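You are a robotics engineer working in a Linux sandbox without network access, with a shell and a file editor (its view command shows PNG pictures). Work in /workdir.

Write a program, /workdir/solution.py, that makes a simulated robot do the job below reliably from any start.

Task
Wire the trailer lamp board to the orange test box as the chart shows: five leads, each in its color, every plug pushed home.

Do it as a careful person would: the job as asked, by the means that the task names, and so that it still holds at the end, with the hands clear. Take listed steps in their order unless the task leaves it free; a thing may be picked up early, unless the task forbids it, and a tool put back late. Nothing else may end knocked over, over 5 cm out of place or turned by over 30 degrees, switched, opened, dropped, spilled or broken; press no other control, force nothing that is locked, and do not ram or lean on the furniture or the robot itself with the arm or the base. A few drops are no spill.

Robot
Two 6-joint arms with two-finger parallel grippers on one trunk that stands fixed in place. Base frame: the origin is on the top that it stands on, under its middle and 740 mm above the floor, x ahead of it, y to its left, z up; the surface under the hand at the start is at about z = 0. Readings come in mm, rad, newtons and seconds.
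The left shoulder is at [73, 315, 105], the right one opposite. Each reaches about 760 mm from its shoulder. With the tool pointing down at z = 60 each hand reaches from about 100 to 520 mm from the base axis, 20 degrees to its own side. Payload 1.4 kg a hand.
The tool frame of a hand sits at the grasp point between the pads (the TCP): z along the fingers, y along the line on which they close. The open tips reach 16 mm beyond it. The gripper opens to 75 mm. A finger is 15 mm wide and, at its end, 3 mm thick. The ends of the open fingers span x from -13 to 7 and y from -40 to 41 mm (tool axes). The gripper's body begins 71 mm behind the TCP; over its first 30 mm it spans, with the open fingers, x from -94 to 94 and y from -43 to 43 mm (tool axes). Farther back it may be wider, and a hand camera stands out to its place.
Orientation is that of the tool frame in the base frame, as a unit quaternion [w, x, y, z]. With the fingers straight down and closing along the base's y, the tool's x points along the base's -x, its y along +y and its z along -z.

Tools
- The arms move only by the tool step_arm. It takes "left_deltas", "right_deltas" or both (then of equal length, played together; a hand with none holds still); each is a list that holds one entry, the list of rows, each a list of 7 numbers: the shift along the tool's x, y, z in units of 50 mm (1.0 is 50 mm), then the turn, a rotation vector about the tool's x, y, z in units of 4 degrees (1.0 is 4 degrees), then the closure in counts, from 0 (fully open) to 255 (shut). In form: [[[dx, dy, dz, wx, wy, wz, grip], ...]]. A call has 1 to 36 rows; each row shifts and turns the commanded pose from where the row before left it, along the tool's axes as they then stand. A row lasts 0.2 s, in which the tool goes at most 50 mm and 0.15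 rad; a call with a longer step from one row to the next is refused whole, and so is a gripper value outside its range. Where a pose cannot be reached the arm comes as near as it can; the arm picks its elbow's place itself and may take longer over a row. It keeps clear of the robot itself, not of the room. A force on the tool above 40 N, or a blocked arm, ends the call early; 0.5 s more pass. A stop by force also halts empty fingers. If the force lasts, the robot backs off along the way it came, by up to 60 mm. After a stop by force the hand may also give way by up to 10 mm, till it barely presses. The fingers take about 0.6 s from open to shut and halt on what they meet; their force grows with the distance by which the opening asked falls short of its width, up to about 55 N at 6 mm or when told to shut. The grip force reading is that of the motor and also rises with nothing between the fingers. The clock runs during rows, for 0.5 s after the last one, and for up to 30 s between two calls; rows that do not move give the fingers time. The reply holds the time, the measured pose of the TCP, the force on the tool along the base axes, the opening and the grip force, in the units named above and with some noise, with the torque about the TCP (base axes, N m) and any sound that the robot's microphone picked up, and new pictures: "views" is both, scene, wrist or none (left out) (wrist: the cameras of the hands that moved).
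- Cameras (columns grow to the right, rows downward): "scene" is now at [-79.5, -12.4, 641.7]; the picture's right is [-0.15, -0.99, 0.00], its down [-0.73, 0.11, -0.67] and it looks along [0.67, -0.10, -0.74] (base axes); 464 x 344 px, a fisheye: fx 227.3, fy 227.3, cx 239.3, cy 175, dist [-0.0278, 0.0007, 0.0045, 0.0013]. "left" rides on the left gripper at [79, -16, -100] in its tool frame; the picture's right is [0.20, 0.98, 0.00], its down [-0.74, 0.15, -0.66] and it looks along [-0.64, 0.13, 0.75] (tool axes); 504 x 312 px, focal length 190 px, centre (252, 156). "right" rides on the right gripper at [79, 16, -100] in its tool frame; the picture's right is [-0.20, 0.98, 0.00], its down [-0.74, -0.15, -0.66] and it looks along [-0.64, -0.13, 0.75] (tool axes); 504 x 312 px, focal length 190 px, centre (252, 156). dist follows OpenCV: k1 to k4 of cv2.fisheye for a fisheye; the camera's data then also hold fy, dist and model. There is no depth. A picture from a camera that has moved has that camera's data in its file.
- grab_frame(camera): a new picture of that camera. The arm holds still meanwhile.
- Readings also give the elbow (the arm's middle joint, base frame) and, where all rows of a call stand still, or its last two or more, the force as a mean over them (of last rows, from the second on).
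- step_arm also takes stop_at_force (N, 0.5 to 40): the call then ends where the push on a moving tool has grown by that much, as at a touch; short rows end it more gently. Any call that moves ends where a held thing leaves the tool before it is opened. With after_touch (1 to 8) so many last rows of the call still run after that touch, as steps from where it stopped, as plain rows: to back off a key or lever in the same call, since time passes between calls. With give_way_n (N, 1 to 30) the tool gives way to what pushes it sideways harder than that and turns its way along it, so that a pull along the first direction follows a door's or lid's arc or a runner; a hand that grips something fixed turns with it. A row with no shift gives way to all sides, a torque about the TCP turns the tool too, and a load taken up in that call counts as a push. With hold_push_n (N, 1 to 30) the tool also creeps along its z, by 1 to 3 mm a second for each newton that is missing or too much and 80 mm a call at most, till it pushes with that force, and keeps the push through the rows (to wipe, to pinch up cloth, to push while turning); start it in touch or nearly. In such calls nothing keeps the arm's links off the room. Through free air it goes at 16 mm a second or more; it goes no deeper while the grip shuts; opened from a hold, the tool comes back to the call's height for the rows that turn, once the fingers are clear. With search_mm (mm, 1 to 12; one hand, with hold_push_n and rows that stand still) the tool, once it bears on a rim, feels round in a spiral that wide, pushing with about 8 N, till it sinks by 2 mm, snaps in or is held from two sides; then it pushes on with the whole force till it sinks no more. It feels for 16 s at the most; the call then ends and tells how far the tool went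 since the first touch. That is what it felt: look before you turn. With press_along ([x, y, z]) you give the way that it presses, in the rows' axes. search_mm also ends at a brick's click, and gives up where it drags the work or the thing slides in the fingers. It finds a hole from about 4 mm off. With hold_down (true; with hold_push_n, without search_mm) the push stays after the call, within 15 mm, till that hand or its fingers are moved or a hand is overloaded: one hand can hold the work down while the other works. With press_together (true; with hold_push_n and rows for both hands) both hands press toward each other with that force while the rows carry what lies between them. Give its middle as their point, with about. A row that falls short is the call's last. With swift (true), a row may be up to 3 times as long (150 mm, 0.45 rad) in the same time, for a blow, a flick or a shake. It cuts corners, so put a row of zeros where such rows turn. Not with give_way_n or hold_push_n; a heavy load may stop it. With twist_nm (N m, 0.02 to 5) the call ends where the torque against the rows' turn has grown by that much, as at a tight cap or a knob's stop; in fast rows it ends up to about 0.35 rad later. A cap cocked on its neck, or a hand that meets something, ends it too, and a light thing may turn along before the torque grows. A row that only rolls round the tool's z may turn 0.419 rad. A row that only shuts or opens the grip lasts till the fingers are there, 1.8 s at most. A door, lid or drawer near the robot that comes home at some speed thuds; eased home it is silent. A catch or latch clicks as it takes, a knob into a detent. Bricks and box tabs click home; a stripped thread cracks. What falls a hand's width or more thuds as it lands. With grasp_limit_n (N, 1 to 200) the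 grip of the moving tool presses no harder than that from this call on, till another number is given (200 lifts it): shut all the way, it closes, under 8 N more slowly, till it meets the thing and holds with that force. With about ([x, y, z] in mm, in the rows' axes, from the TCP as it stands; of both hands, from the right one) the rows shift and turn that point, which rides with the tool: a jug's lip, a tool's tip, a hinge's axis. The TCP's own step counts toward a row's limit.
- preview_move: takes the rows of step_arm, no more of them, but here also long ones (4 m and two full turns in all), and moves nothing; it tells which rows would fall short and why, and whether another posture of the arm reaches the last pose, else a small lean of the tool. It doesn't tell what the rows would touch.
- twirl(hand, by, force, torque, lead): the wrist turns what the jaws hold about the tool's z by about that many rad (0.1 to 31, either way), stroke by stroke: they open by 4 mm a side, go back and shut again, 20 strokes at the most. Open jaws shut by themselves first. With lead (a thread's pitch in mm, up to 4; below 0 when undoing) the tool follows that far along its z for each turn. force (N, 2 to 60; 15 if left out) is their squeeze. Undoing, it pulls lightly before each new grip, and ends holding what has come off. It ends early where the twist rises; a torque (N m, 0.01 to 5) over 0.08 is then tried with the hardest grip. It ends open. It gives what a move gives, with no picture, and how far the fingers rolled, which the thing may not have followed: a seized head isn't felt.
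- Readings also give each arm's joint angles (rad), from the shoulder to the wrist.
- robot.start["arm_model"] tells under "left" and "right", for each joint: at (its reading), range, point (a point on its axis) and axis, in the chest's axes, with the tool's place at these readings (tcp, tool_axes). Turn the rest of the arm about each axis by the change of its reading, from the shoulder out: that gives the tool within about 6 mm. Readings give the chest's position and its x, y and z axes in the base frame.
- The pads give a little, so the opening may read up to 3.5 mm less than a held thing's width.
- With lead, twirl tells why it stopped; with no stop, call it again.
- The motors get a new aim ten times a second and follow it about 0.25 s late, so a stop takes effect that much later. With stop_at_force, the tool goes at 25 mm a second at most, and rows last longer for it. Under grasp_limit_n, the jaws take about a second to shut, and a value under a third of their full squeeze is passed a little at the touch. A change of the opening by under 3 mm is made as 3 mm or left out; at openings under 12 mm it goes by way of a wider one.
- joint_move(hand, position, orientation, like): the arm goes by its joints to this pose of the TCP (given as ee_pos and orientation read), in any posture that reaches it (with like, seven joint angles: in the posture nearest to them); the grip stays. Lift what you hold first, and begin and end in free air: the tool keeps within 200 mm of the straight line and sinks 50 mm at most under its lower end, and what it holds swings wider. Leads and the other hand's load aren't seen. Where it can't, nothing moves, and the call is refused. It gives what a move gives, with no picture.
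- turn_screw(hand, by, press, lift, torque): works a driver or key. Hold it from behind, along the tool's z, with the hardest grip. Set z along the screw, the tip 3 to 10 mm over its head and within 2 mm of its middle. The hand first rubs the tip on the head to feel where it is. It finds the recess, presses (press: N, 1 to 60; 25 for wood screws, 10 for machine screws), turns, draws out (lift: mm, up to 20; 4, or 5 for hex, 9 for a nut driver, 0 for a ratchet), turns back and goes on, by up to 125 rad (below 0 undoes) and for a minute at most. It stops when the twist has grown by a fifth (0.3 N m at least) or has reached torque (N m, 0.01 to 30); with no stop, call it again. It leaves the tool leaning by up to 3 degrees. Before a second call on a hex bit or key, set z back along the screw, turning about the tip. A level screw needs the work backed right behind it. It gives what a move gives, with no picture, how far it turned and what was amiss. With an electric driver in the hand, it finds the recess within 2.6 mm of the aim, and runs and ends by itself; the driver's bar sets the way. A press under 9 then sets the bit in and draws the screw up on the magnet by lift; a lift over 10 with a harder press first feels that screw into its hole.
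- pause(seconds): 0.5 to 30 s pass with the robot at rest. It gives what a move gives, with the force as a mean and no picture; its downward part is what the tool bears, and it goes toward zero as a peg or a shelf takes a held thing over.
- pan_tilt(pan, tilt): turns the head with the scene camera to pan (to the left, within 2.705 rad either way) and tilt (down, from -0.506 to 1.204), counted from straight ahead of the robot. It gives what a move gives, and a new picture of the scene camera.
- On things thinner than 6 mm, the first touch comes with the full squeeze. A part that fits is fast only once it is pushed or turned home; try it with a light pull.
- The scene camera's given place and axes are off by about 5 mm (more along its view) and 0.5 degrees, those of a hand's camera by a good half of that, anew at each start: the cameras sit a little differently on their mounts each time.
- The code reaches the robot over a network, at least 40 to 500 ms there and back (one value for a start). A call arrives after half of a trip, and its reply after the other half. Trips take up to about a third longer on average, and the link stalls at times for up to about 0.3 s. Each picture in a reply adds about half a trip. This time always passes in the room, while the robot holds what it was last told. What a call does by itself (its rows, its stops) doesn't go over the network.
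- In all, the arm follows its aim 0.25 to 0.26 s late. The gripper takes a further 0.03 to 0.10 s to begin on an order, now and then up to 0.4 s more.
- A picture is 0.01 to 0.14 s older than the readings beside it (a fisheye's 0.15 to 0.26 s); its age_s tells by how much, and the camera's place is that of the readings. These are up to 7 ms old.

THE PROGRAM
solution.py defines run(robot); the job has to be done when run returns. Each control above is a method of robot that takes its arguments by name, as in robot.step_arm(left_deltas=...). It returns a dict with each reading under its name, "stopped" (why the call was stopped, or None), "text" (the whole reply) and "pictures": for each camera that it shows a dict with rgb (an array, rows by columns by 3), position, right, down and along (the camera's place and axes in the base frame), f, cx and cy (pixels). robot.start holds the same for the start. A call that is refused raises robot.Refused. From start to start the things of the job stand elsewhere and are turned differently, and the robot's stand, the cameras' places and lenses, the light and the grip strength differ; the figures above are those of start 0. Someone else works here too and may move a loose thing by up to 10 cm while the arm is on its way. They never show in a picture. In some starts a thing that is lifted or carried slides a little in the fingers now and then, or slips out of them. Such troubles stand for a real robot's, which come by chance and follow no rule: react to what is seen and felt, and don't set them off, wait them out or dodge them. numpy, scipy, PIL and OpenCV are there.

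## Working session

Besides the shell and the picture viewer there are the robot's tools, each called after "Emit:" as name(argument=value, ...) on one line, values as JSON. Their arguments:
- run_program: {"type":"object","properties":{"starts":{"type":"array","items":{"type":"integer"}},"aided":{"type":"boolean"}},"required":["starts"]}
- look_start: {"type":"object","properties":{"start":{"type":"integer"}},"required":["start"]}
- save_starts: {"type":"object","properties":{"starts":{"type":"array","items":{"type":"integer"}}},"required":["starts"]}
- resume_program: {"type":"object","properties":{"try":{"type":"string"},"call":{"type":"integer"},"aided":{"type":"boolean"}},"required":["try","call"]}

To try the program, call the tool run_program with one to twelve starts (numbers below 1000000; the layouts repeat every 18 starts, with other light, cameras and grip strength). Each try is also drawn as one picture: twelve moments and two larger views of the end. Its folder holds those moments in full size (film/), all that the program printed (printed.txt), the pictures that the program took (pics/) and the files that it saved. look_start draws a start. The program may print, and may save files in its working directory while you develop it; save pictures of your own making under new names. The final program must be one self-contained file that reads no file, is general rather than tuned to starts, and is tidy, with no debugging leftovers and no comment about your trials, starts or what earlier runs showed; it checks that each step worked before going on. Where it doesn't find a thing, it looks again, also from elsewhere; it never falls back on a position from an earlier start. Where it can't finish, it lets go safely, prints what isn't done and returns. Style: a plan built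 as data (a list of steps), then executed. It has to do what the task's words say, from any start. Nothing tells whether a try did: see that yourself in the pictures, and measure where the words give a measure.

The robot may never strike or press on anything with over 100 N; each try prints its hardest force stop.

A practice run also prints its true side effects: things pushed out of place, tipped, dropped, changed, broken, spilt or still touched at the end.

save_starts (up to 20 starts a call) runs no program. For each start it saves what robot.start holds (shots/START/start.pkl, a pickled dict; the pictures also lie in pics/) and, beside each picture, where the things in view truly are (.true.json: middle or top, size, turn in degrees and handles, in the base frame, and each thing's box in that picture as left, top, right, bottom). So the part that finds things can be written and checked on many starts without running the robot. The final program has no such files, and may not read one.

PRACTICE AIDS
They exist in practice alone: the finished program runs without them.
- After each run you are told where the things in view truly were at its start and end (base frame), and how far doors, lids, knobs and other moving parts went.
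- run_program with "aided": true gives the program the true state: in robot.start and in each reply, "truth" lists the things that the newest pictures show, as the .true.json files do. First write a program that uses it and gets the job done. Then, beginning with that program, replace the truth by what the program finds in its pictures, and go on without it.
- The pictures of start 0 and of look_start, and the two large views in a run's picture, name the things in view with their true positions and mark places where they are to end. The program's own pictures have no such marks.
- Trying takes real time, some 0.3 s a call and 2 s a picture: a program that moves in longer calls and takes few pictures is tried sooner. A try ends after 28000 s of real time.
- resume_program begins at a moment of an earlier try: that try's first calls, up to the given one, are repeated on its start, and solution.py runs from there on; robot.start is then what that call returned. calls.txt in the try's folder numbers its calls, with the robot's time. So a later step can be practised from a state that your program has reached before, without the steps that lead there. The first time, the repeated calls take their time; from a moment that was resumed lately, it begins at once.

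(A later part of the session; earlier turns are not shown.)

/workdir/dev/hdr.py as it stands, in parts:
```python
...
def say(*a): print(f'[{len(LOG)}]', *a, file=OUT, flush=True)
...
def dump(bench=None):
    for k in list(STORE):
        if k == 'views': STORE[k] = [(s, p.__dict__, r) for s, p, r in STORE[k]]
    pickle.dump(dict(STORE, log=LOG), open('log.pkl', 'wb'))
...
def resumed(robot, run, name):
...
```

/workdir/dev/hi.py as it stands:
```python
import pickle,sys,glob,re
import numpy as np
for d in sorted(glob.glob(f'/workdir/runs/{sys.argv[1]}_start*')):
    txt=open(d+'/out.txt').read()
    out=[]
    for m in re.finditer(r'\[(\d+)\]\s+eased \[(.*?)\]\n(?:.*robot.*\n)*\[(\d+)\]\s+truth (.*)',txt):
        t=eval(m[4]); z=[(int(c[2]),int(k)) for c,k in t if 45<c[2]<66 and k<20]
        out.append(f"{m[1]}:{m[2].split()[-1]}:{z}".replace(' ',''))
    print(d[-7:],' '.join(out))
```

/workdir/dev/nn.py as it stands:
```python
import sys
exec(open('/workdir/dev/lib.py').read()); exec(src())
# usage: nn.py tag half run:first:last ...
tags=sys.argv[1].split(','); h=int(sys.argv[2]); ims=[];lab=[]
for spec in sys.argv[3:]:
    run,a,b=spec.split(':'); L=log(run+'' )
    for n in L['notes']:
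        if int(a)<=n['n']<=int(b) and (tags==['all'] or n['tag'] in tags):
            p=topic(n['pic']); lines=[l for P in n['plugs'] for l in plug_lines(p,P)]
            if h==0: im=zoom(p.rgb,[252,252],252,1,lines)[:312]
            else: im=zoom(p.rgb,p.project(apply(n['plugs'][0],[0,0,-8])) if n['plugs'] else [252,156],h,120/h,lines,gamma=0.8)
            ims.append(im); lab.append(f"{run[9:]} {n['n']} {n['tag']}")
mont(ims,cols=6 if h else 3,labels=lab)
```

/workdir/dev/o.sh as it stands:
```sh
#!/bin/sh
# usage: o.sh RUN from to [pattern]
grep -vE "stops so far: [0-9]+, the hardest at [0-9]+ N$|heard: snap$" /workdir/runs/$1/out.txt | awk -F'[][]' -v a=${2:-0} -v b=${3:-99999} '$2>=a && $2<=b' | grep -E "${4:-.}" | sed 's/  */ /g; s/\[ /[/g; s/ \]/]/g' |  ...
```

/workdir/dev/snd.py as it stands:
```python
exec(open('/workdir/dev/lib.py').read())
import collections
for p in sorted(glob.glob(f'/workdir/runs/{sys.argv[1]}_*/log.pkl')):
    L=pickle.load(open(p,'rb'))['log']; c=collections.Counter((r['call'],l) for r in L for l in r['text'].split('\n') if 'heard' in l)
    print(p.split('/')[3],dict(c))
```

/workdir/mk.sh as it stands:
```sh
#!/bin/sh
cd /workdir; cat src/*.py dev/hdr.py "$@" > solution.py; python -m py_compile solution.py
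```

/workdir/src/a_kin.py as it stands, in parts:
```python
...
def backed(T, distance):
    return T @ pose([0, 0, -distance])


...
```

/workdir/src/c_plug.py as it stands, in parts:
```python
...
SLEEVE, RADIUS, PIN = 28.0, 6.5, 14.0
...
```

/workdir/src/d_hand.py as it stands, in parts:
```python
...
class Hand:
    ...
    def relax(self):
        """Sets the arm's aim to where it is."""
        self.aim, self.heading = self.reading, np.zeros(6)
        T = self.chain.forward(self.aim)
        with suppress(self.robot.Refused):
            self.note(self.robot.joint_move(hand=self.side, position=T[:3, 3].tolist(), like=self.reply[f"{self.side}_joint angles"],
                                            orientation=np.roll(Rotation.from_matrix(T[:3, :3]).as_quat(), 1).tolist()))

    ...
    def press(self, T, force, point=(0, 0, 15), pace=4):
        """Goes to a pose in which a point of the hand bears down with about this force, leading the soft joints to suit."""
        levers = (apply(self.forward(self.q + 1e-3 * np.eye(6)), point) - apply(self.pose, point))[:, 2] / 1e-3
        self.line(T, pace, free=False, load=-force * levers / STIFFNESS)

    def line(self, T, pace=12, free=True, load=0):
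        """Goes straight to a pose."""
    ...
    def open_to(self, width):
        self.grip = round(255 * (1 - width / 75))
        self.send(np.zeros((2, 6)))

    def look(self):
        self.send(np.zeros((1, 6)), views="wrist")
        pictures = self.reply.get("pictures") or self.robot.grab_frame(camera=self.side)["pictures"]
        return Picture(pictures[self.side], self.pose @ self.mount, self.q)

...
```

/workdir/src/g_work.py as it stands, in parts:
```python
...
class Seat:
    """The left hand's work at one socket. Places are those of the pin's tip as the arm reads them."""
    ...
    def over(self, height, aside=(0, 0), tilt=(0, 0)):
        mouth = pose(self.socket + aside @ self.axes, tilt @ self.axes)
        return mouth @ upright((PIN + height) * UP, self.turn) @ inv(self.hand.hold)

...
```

Emit:
run_program(starts=[122,123,126,127,128,129,130,131,132,133,134,135])

```text
start 122: the program ran to its end; ended at 2200 s after 842 calls; force stops 0; side effects: none; picture: runs/043_start122/film.png
truly, at the start (base frame, mm): white test lead middle [337.0, 553.0, 2.0]; white bullet plug middle [210.0, 557.0, 7.0], turned 95.0 degrees; brown test lead middle [334.0, -234.0, 2.0]; brown bullet plug middle [217.0, -182.0, 6.0], turned 73.0 degrees; brown bullet plug middle [208.0, -213.0, 7.0], turned 73.0 degrees; yellow test lead middle [354.0, 465.0, 2.0]; green test lead middle [568.0, -222.0, 2.0]; green bullet plug middle [442.0, -244.0, 6.0], turned 107.0 degrees; green bullet plug middle [451.0, -275.0, 7.0], turned 107.0 degrees; blue test lead middle [547.0, 360.0, 2.0]; blue bullet plug middle [423.0, 388.0, 7.0], turned 85.0 degrees; blue bullet plug middle [420.0, 356.0, 7.0], turned 85.0 degrees; trailer lamp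 board middle [364.0, 97.0, 46.0], turned -89.0 degrees; wiring chart middle [559.0, 93.0, 133.0], turned -91.0 degrees; five way test box middle [220.0, 90.0, 24.0], turned -90.0 degrees
truly, at the end (base frame, mm): white test lead middle [288.0, 108.0, 60.0]; white bullet plug middle [232.0, 190.0, 60.0], turned -86.0 degrees; white bullet plug middle [347.0, 97.0, 51.0], turned -136.0 degrees; brown test lead middle [320.0, 50.0, 67.0]; brown bullet plug middle [232.0, 140.0, 60.0], turned -57.0 degrees; brown bullet plug middle [348.0, 27.0, 51.0], turned 147.0 degrees; yellow test lead middle [344.0, 145.0, 89.0]; yellow bullet plug middle [343.0, 247.0, 51.0], turned -100.0 degrees; yellow bullet plug middle [232.0, 90.0, 60.0], turned 4.0 degrees; green test lead middle [347.0, -14.0, 113.0]; green bullet plug middle [232.0, 40.0, 60.0], turned 113.0 degrees; green bullet plug middle [350.0, -53.0, 51.0], turned -146.0 degrees; blue test lead middle [326.0, 52.0, 96.0]; blue bullet plug middle [232.0, -10.0, 60.0], turned 11.0 degrees; blue bullet plug middle [345.0, 167.0, 51.0], turned -108.0 degrees; five way test box middle [220.0, 90.0, 24.0], turned -90.0 degrees
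take_other_end: the right hand missed the green plug
All five leads are wired.

start 123: the program ran to its end; ended at 2575 s after 939 calls; force stops 1, the hardest at 40 N; side effects: none; picture: runs/043_start123/film.png
truly, at the start (base frame, mm): white test lead middle [574.0, 676.0, 2.0]; white bullet plug middle [446.0, 673.0, 7.0], turned 99.0 degrees; white bullet plug middle [451.0, 641.0, 6.0], turned 99.0 degrees; brown test lead middle [557.0, -179.0, 2.0]; brown bullet plug middle [439.0, -130.0, 7.0], turned 75.0 degrees; brown bullet plug middle [431.0, -161.0, 6.0], turned 75.0 degrees; yellow test lead middle [428.0, 492.0, 2.0]; yellow bullet plug middle [301.0, 505.0, 7.0], turned 91.0 degrees; yellow bullet plug middle [302.0, 473.0, 7.0], turned 91.0 degrees; green test lead middle [447.0, -279.0, 2.0]; green bullet plug middle [326.0, -321.0, 7.0], turned 117.0 degrees; green bullet plug middle [341.0, -350.0, 7.0], turned 117.0 degrees; blue test lead middle [373.0, 563.0, 2.0]; blue bullet plug middle [249.0, 594.0, 6.0], turned 83.0 degrees; blue bullet plug middle [246.0, 563.0, 6.0], turned 83.0 degrees; five way test box middle [270.0, 140.0, 24.0], turned -90.0 degrees
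truly, at the end (base frame, mm): white test lead middle [325.0, 132.0, 96.0]; white bullet plug middle [394.0, 137.0, 51.0], turned 172.0 degrees; brown test lead middle [386.0, 145.0, 62.0]; brown bullet plug middle [282.0, 190.0, 60.0], turned 123.0 degrees; brown bullet plug middle [393.0, 67.0, 51.0], turned 89.0 degrees; yellow test lead middle [345.0, 184.0, 87.0]; yellow bullet plug middle [398.0, 287.0, 51.0], turned -50.0 degrees; yellow bullet plug middle [282.0, 140.0, 60.0], turned -41.0 degrees; green test lead middle [317.0, 8.0, 81.0]; green bullet plug middle [391.0, -13.0, 51.0], turned -124.0 degrees; green bullet plug middle [282.0, 90.0, 60.0], turned 95.0 degrees; blue test lead middle [344.0, 104.0, 70.0]; blue bullet plug middle [282.0, 40.0, 61.0], turned 1.0 degrees; blue bullet plug middle [396.0, 207.0, 51.0], turned -137.0 degrees; five way test box middle [270.0, 140.0, 24.0], turned -90.0 degrees; trailer lamp board middle [412.0, 136.0, 46.0], turned -91.0 degrees
hand_over: the brown plug has turned in the right hand
insert: something holds the left hand back
All five leads are wired.

start 126: the program ran to its end; ended at 2432 s after 967 calls; force stops 0; side effects: none; picture: runs/043_start126/film.png
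truly, at the start (base frame, mm): white test lead middle [333.0, 497.0, 2.0]; white bullet plug middle [206.0, 479.0, 7.0], turned 106.0 degrees; white bullet plug middle [215.0, 448.0, 7.0], turned 106.0 degrees; brown test lead middle [335.0, -290.0, 6.0]; brown bullet plug middle [213.0, -320.0, 7.0], turned 109.0 degrees; brown bullet plug middle [223.0, -350.0, 7.0], turned 109.0 degrees; yellow test lead middle [420.0, 562.0, 2.0]; yellow bullet plug middle [293.0, 551.0, 7.0], turned 101.0 degrees; yellow bullet plug middle [299.0, 521.0, 7.0], turned 109.0 degrees; green test lead middle [486.0, -372.0, 2.0]; green bullet plug middle [382.0, -298.0, 7.0], turned 62.0 degrees; green bullet plug middle [367.0, -326.0, 6.0], turned 62.0 degrees; blue test lead middle [537.0, 323.0, 2.0]; trailer lamp board middle [368.0, 38.0, 46.0], turned -89.0 degrees; wiring chart middle [545.0, 32.0, 133.0], turned -90.0 degrees; five way test box middle [220.0, 40.0, 24.0], turned -90.0 degrees
truly, at the end (base frame, mm): white test lead middle [274.0, 38.0, 81.0]; white bullet plug middle [232.0, 140.0, 60.0], turned -105.0 degrees; white bullet plug middle [350.0, 38.0, 51.0], turned -92.0 degrees; brown test lead middle [319.0, 35.0, 83.0]; brown bullet plug middle [351.0, -32.0, 51.0], turned -34.0 degrees; brown bullet plug middle [232.0, 90.0, 60.0], turned 94.0 degrees; yellow test lead middle [325.0, 82.0, 66.0]; yellow bullet plug middle [347.0, 188.0, 51.0], turned -83.0 degrees; yellow bullet plug middle [232.0, 40.0, 60.0], turned 20.0 degrees; green test lead middle [340.0, -70.0, 69.0]; green bullet plug middle [352.0, -112.0, 51.0], turned 15.0 degrees; green bullet plug middle [232.0, -10.0, 60.0], turned 76.0 degrees; blue test lead middle [322.0,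 0.0, 70.0]; blue bullet plug middle [348.0, 108.0, 51.0], turned 66.0 degrees; blue bullet plug middle [232.0, -60.0, 60.0], turned 11.0 degrees; five way test box middle [220.0, 40.0, 24.0], turned -90.0 degrees
hand_over: the brown plug has turned in the right hand
hand_over: the hands can't meet with the plug held like this
hand_over: the hands can't meet with the plug held like this
hand_over: the green plug has turned in the right hand
take_other_end: the right hand missed the white plug
All five leads are wired.

start 127: the program ran to its end; ended at 2869 s after 1032 calls; force stops 1, the hardest at 40 N; side effects: none; picture: runs/043_start127/film.png
truly, at the start (base frame, mm): white test lead middle [458.0, 668.0, 4.0]; white bullet plug middle [332.0, 703.0, 6.0], turned 80.0 degrees; white bullet plug middle [333.0, 668.0, 6.0], turned 81.0 degrees; brown test lead middle [631.0, -245.0, 2.0]; brown bullet plug middle [504.0, -253.0, 7.0], turned 86.0 degrees; yellow test lead middle [495.0, 654.0, 5.0]; yellow bullet plug middle [369.0, 632.0, 6.0], turned 105.0 degrees; yellow bullet plug middle [379.0, 603.0, 6.0], turned 104.0 degrees; green test lead middle [449.0, -296.0, 2.0]; green bullet plug middle [324.0, -330.0, 7.0], turned 125.0 degrees; green bullet plug middle [342.0, -356.0, 7.0], turned 125.0 degrees; blue test lead middle [586.0, 607.0, 2.0]; blue bullet plug middle [470.0, 552.0, 7.0], turned 123.0 degrees; blue bullet plug middle [488.0, 525.0, 7.0], turned 123.0 degrees; trailer lamp board middle [415.0, 142.0, 46.0], turned -89.0 degrees
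truly, at the end (base frame, mm): white test lead middle [373.0, 159.0, 68.0]; white bullet plug middle [397.0, 141.0, 51.0], turned -103.0 degrees; white bullet plug middle [282.0, 240.0, 60.0], turned 158.0 degrees; brown test lead middle [387.0, 149.0, 62.0]; brown bullet plug middle [282.0, 190.0, 60.0], turned 142.0 degrees; brown bullet plug middle [399.0, 71.0, 51.0], turned 94.0 degrees; yellow test lead middle [350.0, 158.0, 81.0]; yellow bullet plug middle [393.0, 291.0, 51.0], turned -79.0 degrees; yellow bullet plug middle [282.0, 140.0, 60.0], turned 56.0 degrees; green test lead middle [376.0, 6.0, 68.0]; green bullet plug middle [282.0, 90.0, 60.0], turned 75.0 degrees; green bullet plug middle [400.0, -9.0, 51.0], turned 136.0 degrees; blue test lead middle [337.0, 112.0, 86.0]; blue bullet plug middle [395.0, 211.0, 51.0], turned -178.0 degrees; blue bullet plug middle [282.0, 40.0, 60.0], turned 87.0 degrees; five way test box middle [270.0, 140.0, 24.0], turned -90.0 degrees
take_other_end: the right hand missed the green plug
take_other_end: the white plug is no longer where it was seen
take_other_end: no white plug is seen where it can be taken
take_other_end: no white plug is seen where it can be taken
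take_other_end: no white plug is seen where it can be taken
take_other_end: no yellow plug is seen where it can be taken
All five leads are wired.

start 128: the program ran to its end; ended at 2111 s after 828 calls; force stops 0; side effects: none; picture: runs/043_start128/film.png
truly, at the start (base frame, mm): white test lead middle [404.0, 593.0, 2.0]; white bullet plug middle [276.0, 587.0, 7.0], turned 100.0 degrees; brown test lead middle [454.0, -202.0, 2.0]; brown bullet plug middle [337.0, -151.0, 7.0], turned 73.0 degrees; brown bullet plug middle [328.0, -181.0, 6.0], turned 73.0 degrees; yellow test lead middle [486.0, 670.0, 2.0]; yellow bullet plug middle [358.0, 676.0, 7.0], turned 95.0 degrees; green test lead middle [403.0, -335.0, 2.0]; green bullet plug middle [282.0, -293.0, 7.0], turned 78.0 degrees; green bullet plug middle [276.0, -324.0, 6.0], turned 78.0 degrees; blue test lead middle [510.0, 419.0, 2.0]; blue bullet plug middle [401.0, 487.0, 7.0], turned 65.0 degrees; blue bullet plug middle [388.0, 458.0, 7.0], turned 65.0 degrees; trailer lamp board middle [410.0, 140.0, 46.0], turned -90.0 degrees; five way test box middle [257.0, 140.0, 24.0], turned -90.0 degrees; wiring chart middle [610.0, 138.0, 133.0], turned -90.0 degrees
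truly, at the end (base frame, mm): white test lead middle [306.0, 136.0, 67.0]; white bullet plug middle [392.0, 140.0, 51.0], turned -50.0 degrees; white bullet plug middle [269.0, 240.0, 60.0], turned -32.0 degrees; brown test lead middle [379.0, 144.0, 78.0]; brown bullet plug middle [392.0, 70.0, 51.0], turned -125.0 degrees; brown bullet plug middle [269.0, 190.0, 60.0], turned 71.0 degrees; yellow test lead middle [389.0, 190.0, 96.0]; yellow bullet plug middle [269.0, 140.0, 60.0], turned 2.0 degrees; yellow bullet plug middle [392.0, 290.0, 51.0], turned 84.0 degrees; green test lead middle [301.0, 32.0, 63.0]; green bullet plug middle [269.0, 90.0, 60.0], turned 133.0 degrees; green bullet plug middle [392.0, -10.0, 51.0], turned 164.0 degrees; blue test lead middle [372.0, 100.0, 76.0]; blue bullet plug middle [392.0, 210.0, 51.0], turned -172.0 degrees; blue bullet plug middle [269.0, 40.0, 60.0], turned 46.0 degrees; five way test box middle [257.0, 140.0, 24.0], turned -90.0 degrees
hand_over: the brown plug has turned in the right hand
All five leads are wired.

start 129: the program ran to its end; ended at 2207 s after 867 calls; force stops 0; side effects: none; picture: runs/043_start129/film.png
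truly, at the start (base frame, mm): white test lead middle [407.0, 621.0, 2.0]; white bullet plug middle [288.0, 574.0, 6.0], turned 119.0 degrees; white bullet plug middle [304.0, 546.0, 7.0], turned 119.0 degrees; brown test lead middle [608.0, -166.0, 2.0]; brown bullet plug middle [506.0, -242.0, 7.0], turned 119.0 degrees; yellow test lead middle [478.0, 419.0, 2.0]; yellow bullet plug middle [368.0, 483.0, 7.0], turned 67.0 degrees; yellow bullet plug middle [355.0, 454.0, 7.0], turned 67.0 degrees; green test lead middle [579.0, -403.0, -17.0]; green bullet plug middle [482.0, -328.0, 7.0], turned 57.0 degrees; green bullet plug middle [464.0, -356.0, 7.0], turned 57.0 degrees; blue test lead middle [507.0, 522.0, 2.0]; blue bullet plug middle [386.0, 563.0, 7.0], turned 78.0 degrees; trailer lamp board middle [410.0, 140.0, 46.0], turned -90.0 degrees
truly, at the end (base frame, mm): white test lead middle [314.0, 148.0, 70.0]; white bullet plug middle [276.0, 244.0, 60.0], turned -91.0 degrees; white bullet plug middle [392.0, 140.0, 51.0], turned -159.0 degrees; brown test lead middle [376.0, 165.0, 72.0]; brown bullet plug middle [392.0, 70.0, 51.0], turned -121.0 degrees; brown bullet plug middle [277.0, 195.0, 60.0], turned 128.0 degrees; yellow test lead middle [381.0, 185.0, 73.0]; yellow bullet plug middle [277.0, 145.0, 60.0], turned -36.0 degrees; yellow bullet plug middle [392.0, 290.0, 51.0], turned -145.0 degrees; green test lead middle [373.0, 90.0, 65.0]; green bullet plug middle [278.0, 95.0, 60.0], turned 137.0 degrees; green bullet plug middle [392.0, -10.0, 51.0], turned -104.0 degrees; blue test lead middle [377.0, 103.0, 75.0]; blue bullet plug middle [392.0, 210.0, 51.0], turned -130.0 degrees; blue bullet plug middle [278.0, 45.0, 60.0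], turned 61.0 degrees; five way test box middle [265.0, 144.0, 24.0], turned -89.0 degrees
hand_over: the green plug has turned in the right hand
All five leads are wired.

start 130: the program ran to its end; ended at 2094 s after 836 calls; force stops 0; side effects: none; picture: runs/043_start130/film.png
truly, at the start (base frame, mm): white test lead middle [383.0, 563.0, 5.0]; white bullet plug middle [257.0, 571.0, 7.0], turned 99.0 degrees; white bullet plug middle [262.0, 539.0, 7.0], turned 99.0 degrees; brown test lead middle [433.0, -321.0, 2.0]; brown bullet plug middle [320.0, -262.0, 7.0], turned 70.0 degrees; brown bullet plug middle [309.0, -292.0, 6.0], turned 70.0 degrees; yellow test lead middle [496.0, 588.0, 2.0]; yellow bullet plug middle [368.0, 583.0, 7.0], turned 100.0 degrees; yellow bullet plug middle [374.0, 551.0, 7.0], turned 100.0 degrees; green test lead middle [558.0, -238.0, 2.0]; green bullet plug middle [430.0, -231.0, 7.0], turned 94.0 degrees; green bullet plug middle [433.0, -263.0, 7.0], turned 94.0 degrees; blue test lead middle [580.0, 450.0, 2.0]; wiring chart middle [581.0, 54.0, 133.0], turned -90.0 degrees; trailer lamp board middle [410.0, 90.0, 46.0], turned -90.0 degrees; five way test box middle [270.0, 90.0, 24.0], turned -90.0 degrees
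truly, at the end (base frame, mm): white test lead middle [326.0, 111.0, 55.0]; white bullet plug middle [282.0, 190.0, 60.0], turned -81.0 degrees; white bullet plug middle [392.0, 90.0, 51.0], turned -117.0 degrees; brown test lead middle [388.0, 69.0, 67.0]; brown bullet plug middle [282.0, 140.0, 60.0], turned 75.0 degrees; brown bullet plug middle [392.0, 20.0, 51.0], turned 112.0 degrees; yellow test lead middle [386.0, 133.0, 76.0]; yellow bullet plug middle [282.0, 90.0, 60.0], turned -14.0 degrees; yellow bullet plug middle [392.0, 240.0, 51.0], turned -124.0 degrees; green test lead middle [378.0, -16.0, 69.0]; green bullet plug middle [392.0, -60.0, 51.0], turned -157.0 degrees; green bullet plug middle [282.0, 40.0, 60.0], turned 87.0 degrees; blue test lead middle [311.0, 48.0, 88.0]; blue bullet plug middle [282.0, -10.0, 60.0], turned -29.0 degrees; blue bullet plug middle [392.0, 160.0, 51.0], turned -130.0 degrees; five way test box middle [270.0, 90.0, 24.0], turned -90.0 degrees
hand_over: the green plug has turned in the right hand
All five leads are wired.

start 131: the program ran to its end; ended at 2190 s after 824 calls; force stops 0; side effects: none; picture: runs/043_start131/film.png
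truly, at the start (base frame, mm): white test lead middle [310.0, 738.0, 2.0]; white bullet plug middle [199.0, 802.0, 7.0], turned 67.0 degrees; white bullet plug middle [187.0, 772.0, 7.0], turned 67.0 degrees; brown test lead middle [519.0, -140.0, 2.0]; brown bullet plug middle [405.0, -81.0, 6.0], turned 70.0 degrees; brown bullet plug middle [394.0, -111.0, 7.0], turned 70.0 degrees; yellow test lead middle [382.0, 603.0, 5.0]; green test lead middle [407.0, -41.0, 2.0]; green bullet plug middle [289.0, -89.0, 7.0], turned 119.0 degrees; green bullet plug middle [304.0, -117.0, 7.0], turned 119.0 degrees; blue test lead middle [498.0, 719.0, 2.0]; blue bullet plug middle [408.0, 629.0, 7.0], turned 128.0 degrees; trailer lamp board middle [360.0, 240.0, 46.0], turned -90.0 degrees; wiring chart middle [540.0, 264.0, 133.0], turned -88.0 degrees; five way test box middle [220.0, 240.0, 24.0], turned -90.0 degrees; clevis end middle [681.0, -601.0, 203.0], turned -54.0 degrees
truly, at the end (base frame, mm): white test lead middle [271.0, 230.0, 83.0]; white bullet plug middle [232.0, 340.0, 60.0], turned -127.0 degrees; white bullet plug middle [342.0, 240.0, 51.0], turned 112.0 degrees; brown test lead middle [269.0, 176.0, 77.0]; brown bullet plug middle [232.0, 290.0, 60.0], turned -15.0 degrees; brown bullet plug middle [342.0, 170.0, 51.0], turned -169.0 degrees; yellow test lead middle [306.0, 287.0, 62.0]; yellow bullet plug middle [342.0, 390.0, 51.0], turned -68.0 degrees; yellow bullet plug middle [232.0, 240.0, 60.0], turned -155.0 degrees; green test lead middle [325.0, 104.0, 71.0]; green bullet plug middle [232.0, 190.0, 60.0], turned 102.0 degrees; green bullet plug middle [342.0, 90.0, 51.0], turned 168.0 degrees; blue test lead middle [346.0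, 182.0, 95.0]; blue bullet plug middle [342.0, 310.0, 51.0], turned 64.0 degrees; blue bullet plug middle [232.0, 140.0, 60.0], turned 84.0 degrees; five way test box middle [220.0, 240.0, 24.0], turned -90.0 degrees
All five leads are wired.

start 132: the program ran to its end; ended at 2161 s after 877 calls; force stops 0; side effects: none; picture: runs/043_start132/film.png
truly, at the start (base frame, mm): white test lead middle [381.0, 650.0, 3.0]; brown test lead middle [509.0, -203.0, 2.0]; brown bullet plug middle [390.0, -155.0, 7.0], turned 75.0 degrees; brown bullet plug middle [382.0, -186.0, 6.0], turned 75.0 degrees; yellow test lead middle [377.0, 601.0, 4.0]; green test lead middle [453.0, -285.0, 2.0]; green bullet plug middle [337.0, -231.0, 6.0], turned 72.0 degrees; green bullet plug middle [327.0, -261.0, 6.0], turned 72.0 degrees; blue test lead middle [579.0, 517.0, 2.0]; blue bullet plug middle [467.0, 456.0, 7.0], turned 126.0 degrees; blue bullet plug middle [485.0, 430.0, 7.0], turned 126.0 degrees; trailer lamp board middle [415.0, 131.0, 46.0], turned -91.0 degrees; five way test box middle [270.0, 140.0, 24.0], turned -90.0 degrees; wiring chart middle [612.0, 158.0, 133.0], turned -89.0 degrees
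truly, at the end (base frame, mm): white test lead middle [320.0, 139.0, 68.0]; white bullet plug middle [397.0, 131.0, 51.0], turned -143.0 degrees; brown test lead middle [382.0, 159.0, 67.0]; brown bullet plug middle [395.0, 61.0, 51.0], turned -113.0 degrees; brown bullet plug middle [282.0, 190.0, 60.0], turned 90.0 degrees; yellow test lead middle [356.0, 181.0, 74.0]; yellow bullet plug middle [282.0, 140.0, 60.0], turned -13.0 degrees; yellow bullet plug middle [400.0, 281.0, 51.0], turned -80.0 degrees; green test lead middle [384.0, 70.0, 64.0]; green bullet plug middle [394.0, -19.0, 51.0], turned -158.0 degrees; green bullet plug middle [282.0, 90.0, 60.0], turned 90.0 degrees; blue test lead middle [377.0, 89.0, 67.0]; blue bullet plug middle [282.0, 40.0, 60.0], turned -81.0 degrees; blue bullet plug middle [398.0, 201.0, 51.0], turned -140.0 degrees; five way test box middle [270.0, 140.0, 24.0], turned -90.0 degrees; trailer lamp board middle [415.0, 131.0, 46.0], turned -91.0 degrees
All five leads are wired.

start 133: the program ran to its end; ended at 2579 s after 881 calls; force stops 0; side effects: none; picture: runs/043_start133/film.png
truly, at the start (base frame, mm): white test lead middle [333.0, 531.0, 6.0]; white bullet plug middle [207.0, 506.0, 6.0], turned -80.0 degrees; brown test lead middle [507.0, -360.0, 2.0]; brown bullet plug middle [386.0, -317.0, 7.0], turned 77.0 degrees; brown bullet plug middle [379.0, -348.0, 6.0], turned 77.0 degrees; yellow test lead middle [405.0, 557.0, 2.0]; yellow bullet plug middle [288.0, 504.0, 7.0], turned 107.0 degrees; green test lead middle [432.0, -492.0, 1.0]; green bullet plug middle [315.0, -441.0, 6.0], turned 73.0 degrees; green bullet plug middle [306.0, -472.0, 6.0], turned 73.0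 degrees; blue test lead middle [491.0, 468.0, 2.0]; blue bullet plug middle [364.0, 454.0, 7.0], turned 103.0 degrees; blue bullet plug middle [371.0, 423.0, 7.0], turned 103.0 degrees; trailer lamp board middle [360.0, 40.0, 46.0], turned -90.0 degrees; wiring chart middle [550.0, 35.0, 133.0], turned -88.0 degrees; five way test box middle [220.0, 40.0, 24.0], turned -90.0 degrees
truly, at the end (base frame, mm): white test lead middle [265.0, 51.0, 69.0]; white bullet plug middle [232.0, 140.0, 60.0], turned -109.0 degrees; white bullet plug middle [342.0, 40.0, 51.0], turned 59.0 degrees; brown test lead middle [258.0, 22.0, 66.0]; brown bullet plug middle [342.0, -30.0, 51.0], turned -163.0 degrees; brown bullet plug middle [232.0, 90.0, 60.0], turned 96.0 degrees; yellow test lead middle [310.0, 77.0, 60.0]; yellow bullet plug middle [341.0, 190.0, 51.0], turned -123.0 degrees; yellow bullet plug middle [232.0, 40.0, 60.0], turned -53.0 degrees; green test lead middle [338.0, -60.0, 70.0]; green bullet plug middle [342.0, -110.0, 51.0], turned -170.0 degrees; green bullet plug middle [232.0, -10.0, 60.0], turned 81.0 degrees; blue test lead middle [337.0, 8.0, 85.0]; blue bullet plug middle [232.0, -60.0, 60.0], turned -38.0 degrees; blue bullet plug middle [342.0, 110.0, 51.0], turned -112.0 degrees; five way test box middle [220.0, 40.0, 24.0], turned -90.0 degrees
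take_other_end: no brown plug is seen where it can be taken
take_other_end: the right hand missed the brown plug
All five leads are wired.

start 134: the program ran to its end; ended at 2464 s after 912 calls; force stops 1, the hardest at 40 N; side effects: none; picture: runs/043_start134/film.png
truly, at the start (base frame, mm): white test lead middle [558.0, 712.0, 2.0]; white bullet plug middle [431.0, 708.0, 7.0], turned 99.0 degrees; white bullet plug middle [436.0, 676.0, 6.0], turned 99.0 degrees; brown test lead middle [376.0, -87.0, 2.0]; brown bullet plug middle [252.0, -121.0, 7.0], turned 112.0 degrees; brown bullet plug middle [265.0, -150.0, 6.0], turned 112.0 degrees; yellow test lead middle [409.0, 522.0, 2.0]; yellow bullet plug middle [299.0, 583.0, 7.0], turned 62.0 degrees; green test lead middle [514.0, -409.0, -9.0]; green bullet plug middle [403.0, -351.0, 6.0], turned 67.0 degrees; green bullet plug middle [390.0, -380.0, 7.0], turned 67.0 degrees; blue test lead middle [541.0, 429.0, 2.0]; trailer lamp board middle [410.0, 140.0, 46.0], turned -90.0 degrees
truly, at the end (base frame, mm): white test lead middle [360.0, 148.0, 90.0]; white bullet plug middle [403.0, 138.0, 51.0], turned 59.0 degrees; white bullet plug middle [282.0, 240.0, 60.0], turned -26.0 degrees; brown test lead middle [368.0, 104.0, 70.0]; brown bullet plug middle [282.0, 190.0, 61.0], turned 178.0 degrees; brown bullet plug middle [407.0, 69.0, 51.0], turned -56.0 degrees; yellow test lead middle [348.0, 176.0, 83.0]; yellow bullet plug middle [395.0, 288.0, 51.0], turned -106.0 degrees; yellow bullet plug middle [282.0, 140.0, 60.0], turned 35.0 degrees; green test lead middle [393.0, 35.0, 70.0]; green bullet plug middle [282.0, 90.0, 60.0], turned 136.0 degrees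; green bullet plug middle [411.0, -11.0, 51.0], turned 12.0 degrees; blue test lead middle [359.0, 109.0, 73.0]; blue bullet plug middle [282.0, 40.0, 60.0], turned -8.0 degrees; blue bullet plug middle [399.0, 208.0, 51.0], turned -102.0 degrees; five way test box middle [270.0, 140.0, 24.0], turned -90.0 degrees
hand_over: the brown plug has turned in the right hand
hand_over: the brown plug has turned in the right hand
insert: things on the bench have changed
All five leads are wired.

start 135: the program ran to its end; ended at 2144 s after 831 calls; force stops 0; side effects: none; picture: runs/043_start135/film.png
truly, at the start (base frame, mm): white test lead middle [399.0, 651.0, 2.0]; white bullet plug middle [305.0, 608.0, 7.0], turned 84.0 degrees; brown test lead middle [629.0, -215.0, 2.0]; brown bullet plug middle [507.0, -251.0, 6.0], turned 99.0 degrees; yellow test lead middle [524.0, 613.0, 2.0]; yellow bullet plug middle [397.0, 627.0, 7.0], turned 91.0 degrees; yellow bullet plug middle [397.0, 595.0, 6.0], turned 91.0 degrees; green test lead middle [443.0, -316.0, 2.0]; green bullet plug middle [322.0, -362.0, 7.0], turned 124.0 degrees; green bullet plug middle [340.0, -389.0, 6.0], turned 124.0 degrees; blue test lead middle [473.0, 423.0, 2.0]; blue bullet plug middle [357.0, 476.0, 7.0], turned 73.0 degrees; blue bullet plug middle [347.0, 446.0, 7.0], turned 73.0 degrees; trailer lamp board middle [419.0, 141.0, 46.0], turned -91.0 degrees; wiring chart middle [600.0, 109.0, 133.0], turned -89.0 degrees
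truly, at the end (base frame, mm): white test lead middle [377.0, 180.0, 62.0]; white bullet plug middle [401.0, 141.0, 51.0], turned -129.0 degrees; brown test lead middle [311.0, 110.0, 66.0]; brown bullet plug middle [400.0, 71.0, 51.0], turned -137.0 degrees; yellow test lead middle [382.0, 183.0, 71.0]; yellow bullet plug middle [282.0, 140.0, 60.0], turned -54.0 degrees; green test lead middle [387.0, 18.0, 66.0]; green bullet plug middle [398.0, -8.0, 51.0], turned -159.0 degrees; green bullet plug middle [282.0, 90.0, 60.0], turned -9.0 degrees; blue test lead middle [356.0, 106.0, 65.0]; blue bullet plug middle [402.0, 212.0, 51.0], turned -87.0 degrees; blue bullet plug middle [282.0, 40.0, 60.0], turned 33.0 degrees; five way test box middle [270.0, 140.0, 24.0], turned -90.0 degrees; trailer lamp board middle [419.0, 141.0, 46.0], turned -91.0 degrees
All five leads are wired.
```

```bash
cd /workdir; grep -H "robot:" runs/043_*/out.txt | cut -c1-220; grep -H "sweep " runs/043_*/out.txt | cut -c6-150; python dev/hi.py 043 | sed 's/:\[\]//g'; python dev/snd.py 043; grep -h "closed 1[0-9]" runs/043_*/out.txt | awk '{print $3}' | sort | uniq -c | tr '\n' ' '
```

```text
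runs/043_start123/out.txt:[496]    robot: step_arm stopped in row 6 (left hand): the force on the tool passed its limit at 40 N (the readings are from after the stop); the commanded pose is now the measured one
runs/043_start127/out.txt:[227]    robot: step_arm stopped in row 8 (left hand): the force on the tool passed its limit at 40 N (the readings are from after the stop); the commanded pose is now the measured one
runs/043_start134/out.txt:[182]    robot: step_arm stopped in row 14 (left hand): the force on the tool passed its limit at 40 N (the readings are from after the stop); the commanded pose is now the measured one
043_start123/out.txt:[884]    sweep [-0.9  0.3  0. ] [0 0 0 0 0 0 0 0 0]
043_start123/out.txt:[893]    sweep [-0.9  0.3  0. ] [0 0 0 0 0 0 0 0 0]
043_start123/out.txt:[902]    sweep [ 0.9 -0.3 -0. ] [0 0 0 1 1 1 1 1 1]
043_start123/out.txt:[911]    sweep [-0.9  0.3  0. ] [0 0 0 0 0 0 0 0 0]
043_start130/out.txt:[753]    sweep [ 0.5 -0.9  0. ] [0 0 0 0 0 0 0 0 0]
043_start131/out.txt:[716]    sweep [-0.8 -0.6  0. ] [0 0 0 0 0 0 0 0 0]
043_start131/out.txt:[725]    sweep [-0.8 -0.6  0. ] [0 0 0 0 0 0 0 0 0]
043_start132/out.txt:[499]    sweep [ 0.3 -0.9  0. ] [0 0 0 0 0 1 1 1 1]
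043_start132/out.txt:[839]    sweep [0.5 0.9 0. ] [0 0 0 0 0 0 0 0 0]
043_start132/out.txt:[848]    sweep [-1.   0.2  0. ] [0 0 0 0 0 0 0 0 0]
043_start133/out.txt:[642]    sweep [-0.8  0.6  0. ] [0 0 0 0 0 0 0 0 0]
043_start134/out.txt:[215]    sweep [0.2 1.  0. ] [0 0 0 0 0 0 0 0 0]
043_start134/out.txt:[224]    sweep [0.2 1.  0. ] [0 0 0 0 0 0 0 0 0]
043_start134/out.txt:[233]    sweep [-0.2 -1.  -0. ] [0 0 0 0 0 0 0 0 0]
tart122 149:-16.3 196:-15.8 294:-15.8 345:-16.4 459:-16.2 517:-15.5 628:-15.4 668:-16.1 793:-16. 834:-16.3
tart123 148:-16.3 200:-15.5 284:-15.4 360:-16. 499:-16.2 538:-15.6 650:-16. 735:-15.7 854:-16. 931:-16.7
tart126 152:-16.5 241:-16.2 334:-15.8 395:-16.5 564:-16.2 615:-16.2 741:-15.9 788:-15.2 912:-15.5 959:-16.2
tart127 183:-15.5 230:-15.8 330:-16.2 373:-14.8 579:-14.9 628:-16.4 780:-15.8 837:-15. 972:-15.7 1024:-14.8
tart128 139:-16.8 184:-15.9 270:-16.4 331:-15.3 445:-16.4 493:-16.2 614:-16.2 655:-16.7 778:-16.5 820:-17.1
tart129 151:-16.6 211:-16.4 293:-16.4 340:-16. 464:-16.2 512:-16.2 626:-15.8 677:-16.2 788:-15.8 859:-15.9
tart130 150:-16.6 193:-16.2 278:-15.6 338:-15.7 452:-16.5 494:-16. 615:-15.6 659:-16. 784:-15.1 828:-16.4
tart131 139:-16.7 193:-16.3 271:-16. 315:-15.9 430:-16.2 471:-15.8 586:-16.1 632:-16.6 760:-16.7 816:-18.
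tart132 148:-15.9 193:-15.7 286:-16. 337:-16. 465:-17. 525:-16.4 639:-16.1 691:-16.5 804:-16.1 869:-16.3
tart133 144:-15.2 189:-15.6 325:-15.9 375:-16.4 491:-15.2 539:-15.6 673:-16. 717:-15.9 822:-16.5 873:-15.8
tart134 185:-16.3 256:-16.6 339:-16.2 391:-15.9 507:-16. 549:-16.3 674:-16.7 733:-16.4 848:-16.5 904:-16.5
tart135 138:-16.8 187:-15.6 268:-16.9 310:-15.6 419:-16.1 497:-17.7 622:-16.8 666:-16.3 777:-16.5 823:-17.4
043_start122 {('step_arm', 'heard: snap'): 10}
043_start123 {('step_arm', 'heard: snap'): 10}
043_start126 {('step_arm', 'heard: snap'): 10}
043_start127 {('step_arm', 'heard: snap'): 10}
043_start128 {('step_arm', 'heard: snap'): 10}
043_start129 {('step_arm', 'heard: snap'): 10}
043_start130 {('step_arm', 'heard: snap'): 10}
043_start131 {('step_arm', 'heard: snap'): 10}
043_start132 {('step_arm', 'heard: snap'): 10}
043_start133 {('step_arm', 'heard: snap'): 10}
043_start134 {('step_arm', 'heard: snap'): 10}
043_start135 {('step_arm', 'heard: snap'): 10}
     50 11.5      23 11.6      18 11.7      57 11.8       6 11.9       2 12.0       2 12.2       1 12.4       1 12.5 
```

```bash
cd /workdir; dev/o.sh 043_start123 470 500 'STEP|TROUBLE|sunk|pushed|eased|robot|faults'; dev/o.sh 043_start123 690 740 'STEP|TROUBLE|sunk|pushed|eased|robot|faults|settle|hold'; dev/o.sh 043_start127 205 232 'STEP|TROUBLE|sunk|pushed|eased|robot|faults';  dev/o.sh 043_start134 160 186 'STEP|TROUBLE|sunk|pushed|eased|robot|faults'; dev/o.sh 043_start123 876 935 'STEP|sunk|pushed|eased|faults'; python dev/nn.py hover,after 50 043_start123:876:940 043_start134:205:262 043_start131:708:765
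```

```text
[477] faults 0.18 100
[481] sunk 2.7 aside [0. 5.] miss [1.9 -9.9] 1.0 [-0.3 -3.3 7.8]
[489] sunk 2.2 aside [0. 0.] miss [-0.7 4.4] 0.72 [-1.7 4. 6.1]
[493] sunk 7.1 aside [0. 0.1] miss [5. -0.2] 0.64 [-1.2 0.4 7.8]
[494] pushed 8 [0. 0.] False [-0.6 0.1 -12.6] [-0.3 -2.4 15.5]
[495] pushed 14 [0. 0.] False [-1.5 0.7 -16.7] [-1.9 0.3 22.6]
[496] robot: step_arm stopped in row 6 (left hand): the force on the tool passed its limit at 40 N (the readings are from after the stop); the commanded pose is now the m
[497] pushed 15 [0. 3.] True [0.5 -0.2 -15.3] [-0.5 0.1 0.4]
[499] eased [0.6 0.4 -16.2]
[690] hold left score 0.47 off [-0.5 -0. 0.5] angle [25.5 25.5] 11.8
[690] STEP yellow ('back', None, 1) insert 1907
[698] faults 0.15 100
[702] settle [6.6 2.7 1.3 1.3 0.6] 
[704] sunk 3.7 aside [0. 5.] miss [7. -5.8] 0.81 [-1.6 0.4 12.7]
[709] settle [8.1 1.6 2.5 1.3 1.1] 
[711] sunk 2.1 aside [0. 0.] miss [-4.6 1.2] 0.94 [-0.9 0.8 15.]
[715] settle [4.2 2.8 1.4 0.2] 
[717] sunk 2.2 aside [0. 0.] miss [2.8 0.4] 0.92 [-2. 0.3 12.7]
[723] settle [5.8 1.9 1.5 1.7 1.5 0.2] 
[725] sunk 2.1 aside [0. 0.1] miss [-3.2 0.] 0.92 [-0.6 0.7 12.6]
[729] settle [3.1 1.9 2.3 0.7] 
[731] sunk 9.4 aside [0. 0.1] miss [9.4 1.2] 0.64 [-0.2 -1. 6.2]
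[732] pushed 8 [0. 0.] False [-0. 0.7 -12.9] [-0.8 0.3 14.9]
[733] pushed 14 [0. 0.] True [-2.1 0.3 -20.7] [-3.6 -0.1 22.7]
[735] eased [0.1 0.5 -15.7]
[740] STEP white (None, None, 0) take_lead 2011
[208] STEP green ('back', None, 1) insert 554
[216] faults 0.19 100
[219] sunk 0.9 aside [0. 5.] miss [1.8 -6.] 0.83 [1.3 -3.1 7.8]
[225] sunk 7.1 aside [0. 0.] miss [4.9 0.6] 0.97 [-2.9 4.1 6.8]
[226] pushed 8 [0. 0.] False [-0.9 -0. -12.9] [1.4 -0.9 13.4]
[227] robot: step_arm stopped in row 8 (left hand): the force on the tool passed its limit at 40 N (the readings are from after the stop); the commanded pose is now the m
[228] pushed 14 [0. 0.] True [0.5 0. -15.2] [0.8 -1.3 0.8]
[230] eased [0.8 1.1 -15.8]
[162] faults 0.13 40
[169] sunk 1.4 aside [0. 5.] miss [1. -3.9] 0.97 [-1.5 0.1 13.2]
[174] sunk 2.4 aside [0. 0.] miss [1.6 2.] 0.92 [-0.9 1. 12.1]
[178] sunk 6.5 aside [0. -0.1] miss [3.3 0.6] 0.92 [0.1 -0.8 9.2]
[179] pushed 8 [0. 0.] False [0. 0.9 -10.7] [-0.7 2.8 18.6]
[180] pushed 14 [0. 0.] False [-3. 1.6 -15.4] [-4.8 5.5 28.6]
[181] pushed 15 [0. 3.] False [-1.7 2. -14.] [-4. 4.7 24.1]
[182] robot: step_arm stopped in row 14 (left hand): the force on the tool passed its limit at 40 N (the readings are from after the stop); the commanded pose is now the 
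[183] pushed 15 [-0. -3.] True [0.4 -0.1 -15.5] [0.5 -0.4 0.9]
[185] eased [-0.9 0.5 -16.3]
[876] STEP white ('back', None, 1) insert 2408
[884] faults 0.75 160
[893] faults 0.93 160
[902] faults 0.95 160
[911] faults 0.92 160
[920] faults 0.93 160
[923] sunk 2.9 aside [0. 5.] miss [2.3 -4.3] 0.58 [-1.1 0.5 12.]
[928] sunk 6.6 aside [0. 0.] miss [4.8 0.5] 0.56 [3.9 -0.9 6.]
[929] pushed 8 [0. 0.] True [0. 0.4 -17.1] [-1.2 1. 17.6]
[931] eased [-0.7 0.4 -16.7]
```

View /workdir/pics/a.png

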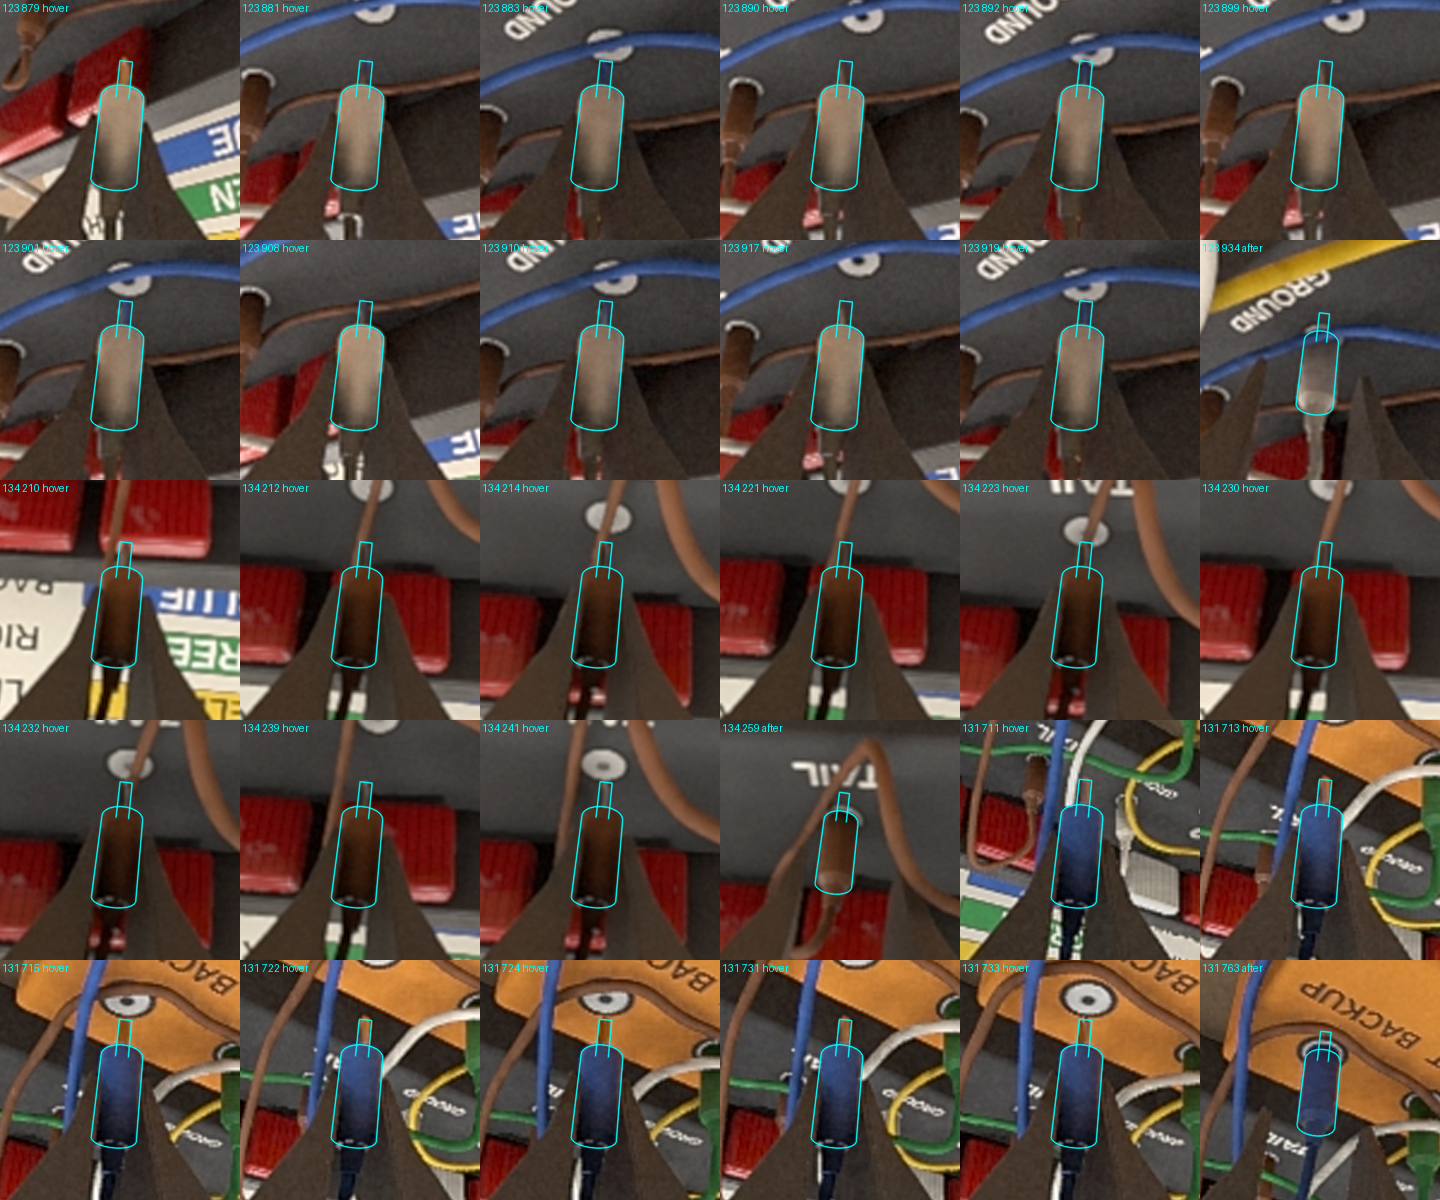

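```bash
cd /workdir; dev/o.sh 043_start134 140 165 'STEP|insertion'; cat > dev/k4.py <<'E'
def run(robot):
    try:
        b = resumed(robot, '043_start134', 's154')
        h = b.left; h.q = h.reading; h.relax()
        seat = Seat(b, b.box, 1); seat.socket = seat.place - [0.4, -0.1, -15.5]
        d = (h.pose @ h.hold)[:3, 0]; seat.turn = np.arctan2(-d[1], -d[0])
        def tell(tag):
            h.look(); say(tag, seat.place - seat.socket, np.array(h.reply['left_ft_force']), [(t['centre'], t['tilt']) for t in h.reply['truth'] if t['name'].startswith('brown bullet')])
        tell('start')
        for force in (15, 4, 20, 4, 24, 4):
            with suppress(Trouble): h.press(seat.over(-PIN), force, seat.tip)
            tell(force)
        h.open_to(28); tell('open'); h.line(backed(h.pose, 30)); tell('back'); h.line(seat.over(80)); tell('up')
    except Exception: print(traceback.format_exc())
    finally: dump()
E
ls runs/043_start134/s1*.pkl; ./mk.sh dev/k4.py
```

```text
[146] STEP brown ('back', 'pin', 0) insert 379
[146] insertion cost -1.8 turn -50.0 outward -26.0 100
[154] STEP brown ('back', 'pin', 0) insert 426
[154] insertion cost -1.8 turn -50.0 outward -26.0 100
runs/043_start134/s103.pkl
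runs/043_start134/s115.pkl
runs/043_start134/s129.pkl
runs/043_start134/s146.pkl
runs/043_start134/s154.pkl
runs/043_start134/s190.pkl
```

Emit:
resume_program(try="043_start134", call=183, aided=true)

```text
start 134: the program ran to its end; ended at 532 s after 20 calls; force stops 1, the hardest at 40 N; side effects: tw brown b is still touched; picture: runs/044_start134/film.png
truly, at the start (base frame, mm): white test lead middle [558.0, 712.0, 2.0]; white bullet plug middle [431.0, 708.0, 7.0], turned 99.0 degrees; white bullet plug middle [436.0, 676.0, 6.0], turned 99.0 degrees; brown test lead middle [376.0, -87.0, 2.0]; brown bullet plug middle [252.0, -121.0, 7.0], turned 112.0 degrees; brown bullet plug middle [265.0, -150.0, 6.0], turned 112.0 degrees; yellow test lead middle [409.0, 522.0, 2.0]; yellow bullet plug middle [299.0, 583.0, 7.0], turned 62.0 degrees; green test lead middle [514.0, -409.0, -9.0]; green bullet plug middle [403.0, -351.0, 6.0], turned 67.0 degrees; green bullet plug middle [390.0, -380.0, 7.0], turned 67.0 degrees; blue test lead middle [541.0, 429.0, 2.0]; trailer lamp board middle [410.0, 140.0, 46.0], turned -90.0 degrees
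truly, at the end (base frame, mm): brown test lead middle [335.0, 155.0, 66.0]; brown bullet plug middle [282.0, 190.0, 60.0], turned 175.0 degrees; brown bullet plug middle [391.0, 2.0, 121.0], turned 23.0 degrees; yellow test lead middle [409.0, 522.0, 2.0]; green test lead middle [514.0, -409.0, -9.0]; green bullet plug middle [403.0, -351.0, 6.0], turned 67.0 degrees; green bullet plug middle [390.0, -380.0, 7.0], turned 67.0 degrees; blue test lead middle [541.0, 429.0, 2.0]; five way test box middle [270.0, 140.0, 24.0], turned -90.0 degrees; trailer lamp board middle [421.0, 139.0, 46.0], turned -87.0 degrees; wiring chart middle [600.0, 120.0, 133.0], turned -91.0 degrees
```

```bash
cd /workdir; cat runs/044_start134/out.txt runs/044_start134/printed.txt
```

```text
[1]    insertion cost -1.8 turn -50.0 outward -26.0 100
[2] start [  0.4  -0.1 -15.5] [ 0.   0.7 -0.4] [([282.0, 189.0, 60.0], 2), ([391.0, 2.0, 121.0], 91)]
[4] 15 [ -2.2   2.5 -19.4] [-3.7  3.7 21.3] [([283.0, 189.0, 60.0], 5), ([391.0, 2.0, 121.0], 91)]
[6] 4 [ -0.9   0.4 -16.1] [-1.6  0.8 -0.2] [([283.0, 188.0, 60.0], 5), ([391.0, 2.0, 121.0], 91)]
[8] 20 [ -4.4   3.8 -21.5] [-3.1  2.8 24.3] [([283.0, 188.0, 60.0], 5), ([391.0, 2.0, 121.0], 91)]
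[10] 4 [ -1.2   1.1 -16.4] [-1.2  0.2  0.9] [([283.0, 189.0, 60.0], 5), ([391.0, 2.0, 121.0], 91)]
[12] 24 [ -5.1   3.9 -21.8] [-1.2  3.2 33.7] [([283.0, 189.0, 60.0], 5), ([391.0, 2.0, 121.0], 91)]
[14] 4 [ -0.8   0.2 -16.3] [-2.   2.1  0.6] [([283.0, 188.0, 60.0], 5), ([391.0, 2.0, 121.0], 91)]
[16] open [ -1.1   0.4 -16.6] [-2.   1.8 -0.2] [([282.0, 189.0, 60.0], 1), ([391.0, 2.0, 121.0], 91)]
[18] back [-11.3  10.2   9.9] [-0.9  0.4 -3.6] [([282.0, 190.0, 60.0], 1), ([391.0, 2.0, 121.0], 91)]
[20] up [-0.6  0.2 79.1] [-2.5  3.  -3. ] [([282.0, 190.0, 60.0], 1), ([391.0, 2.0, 121.0], 91)]
```

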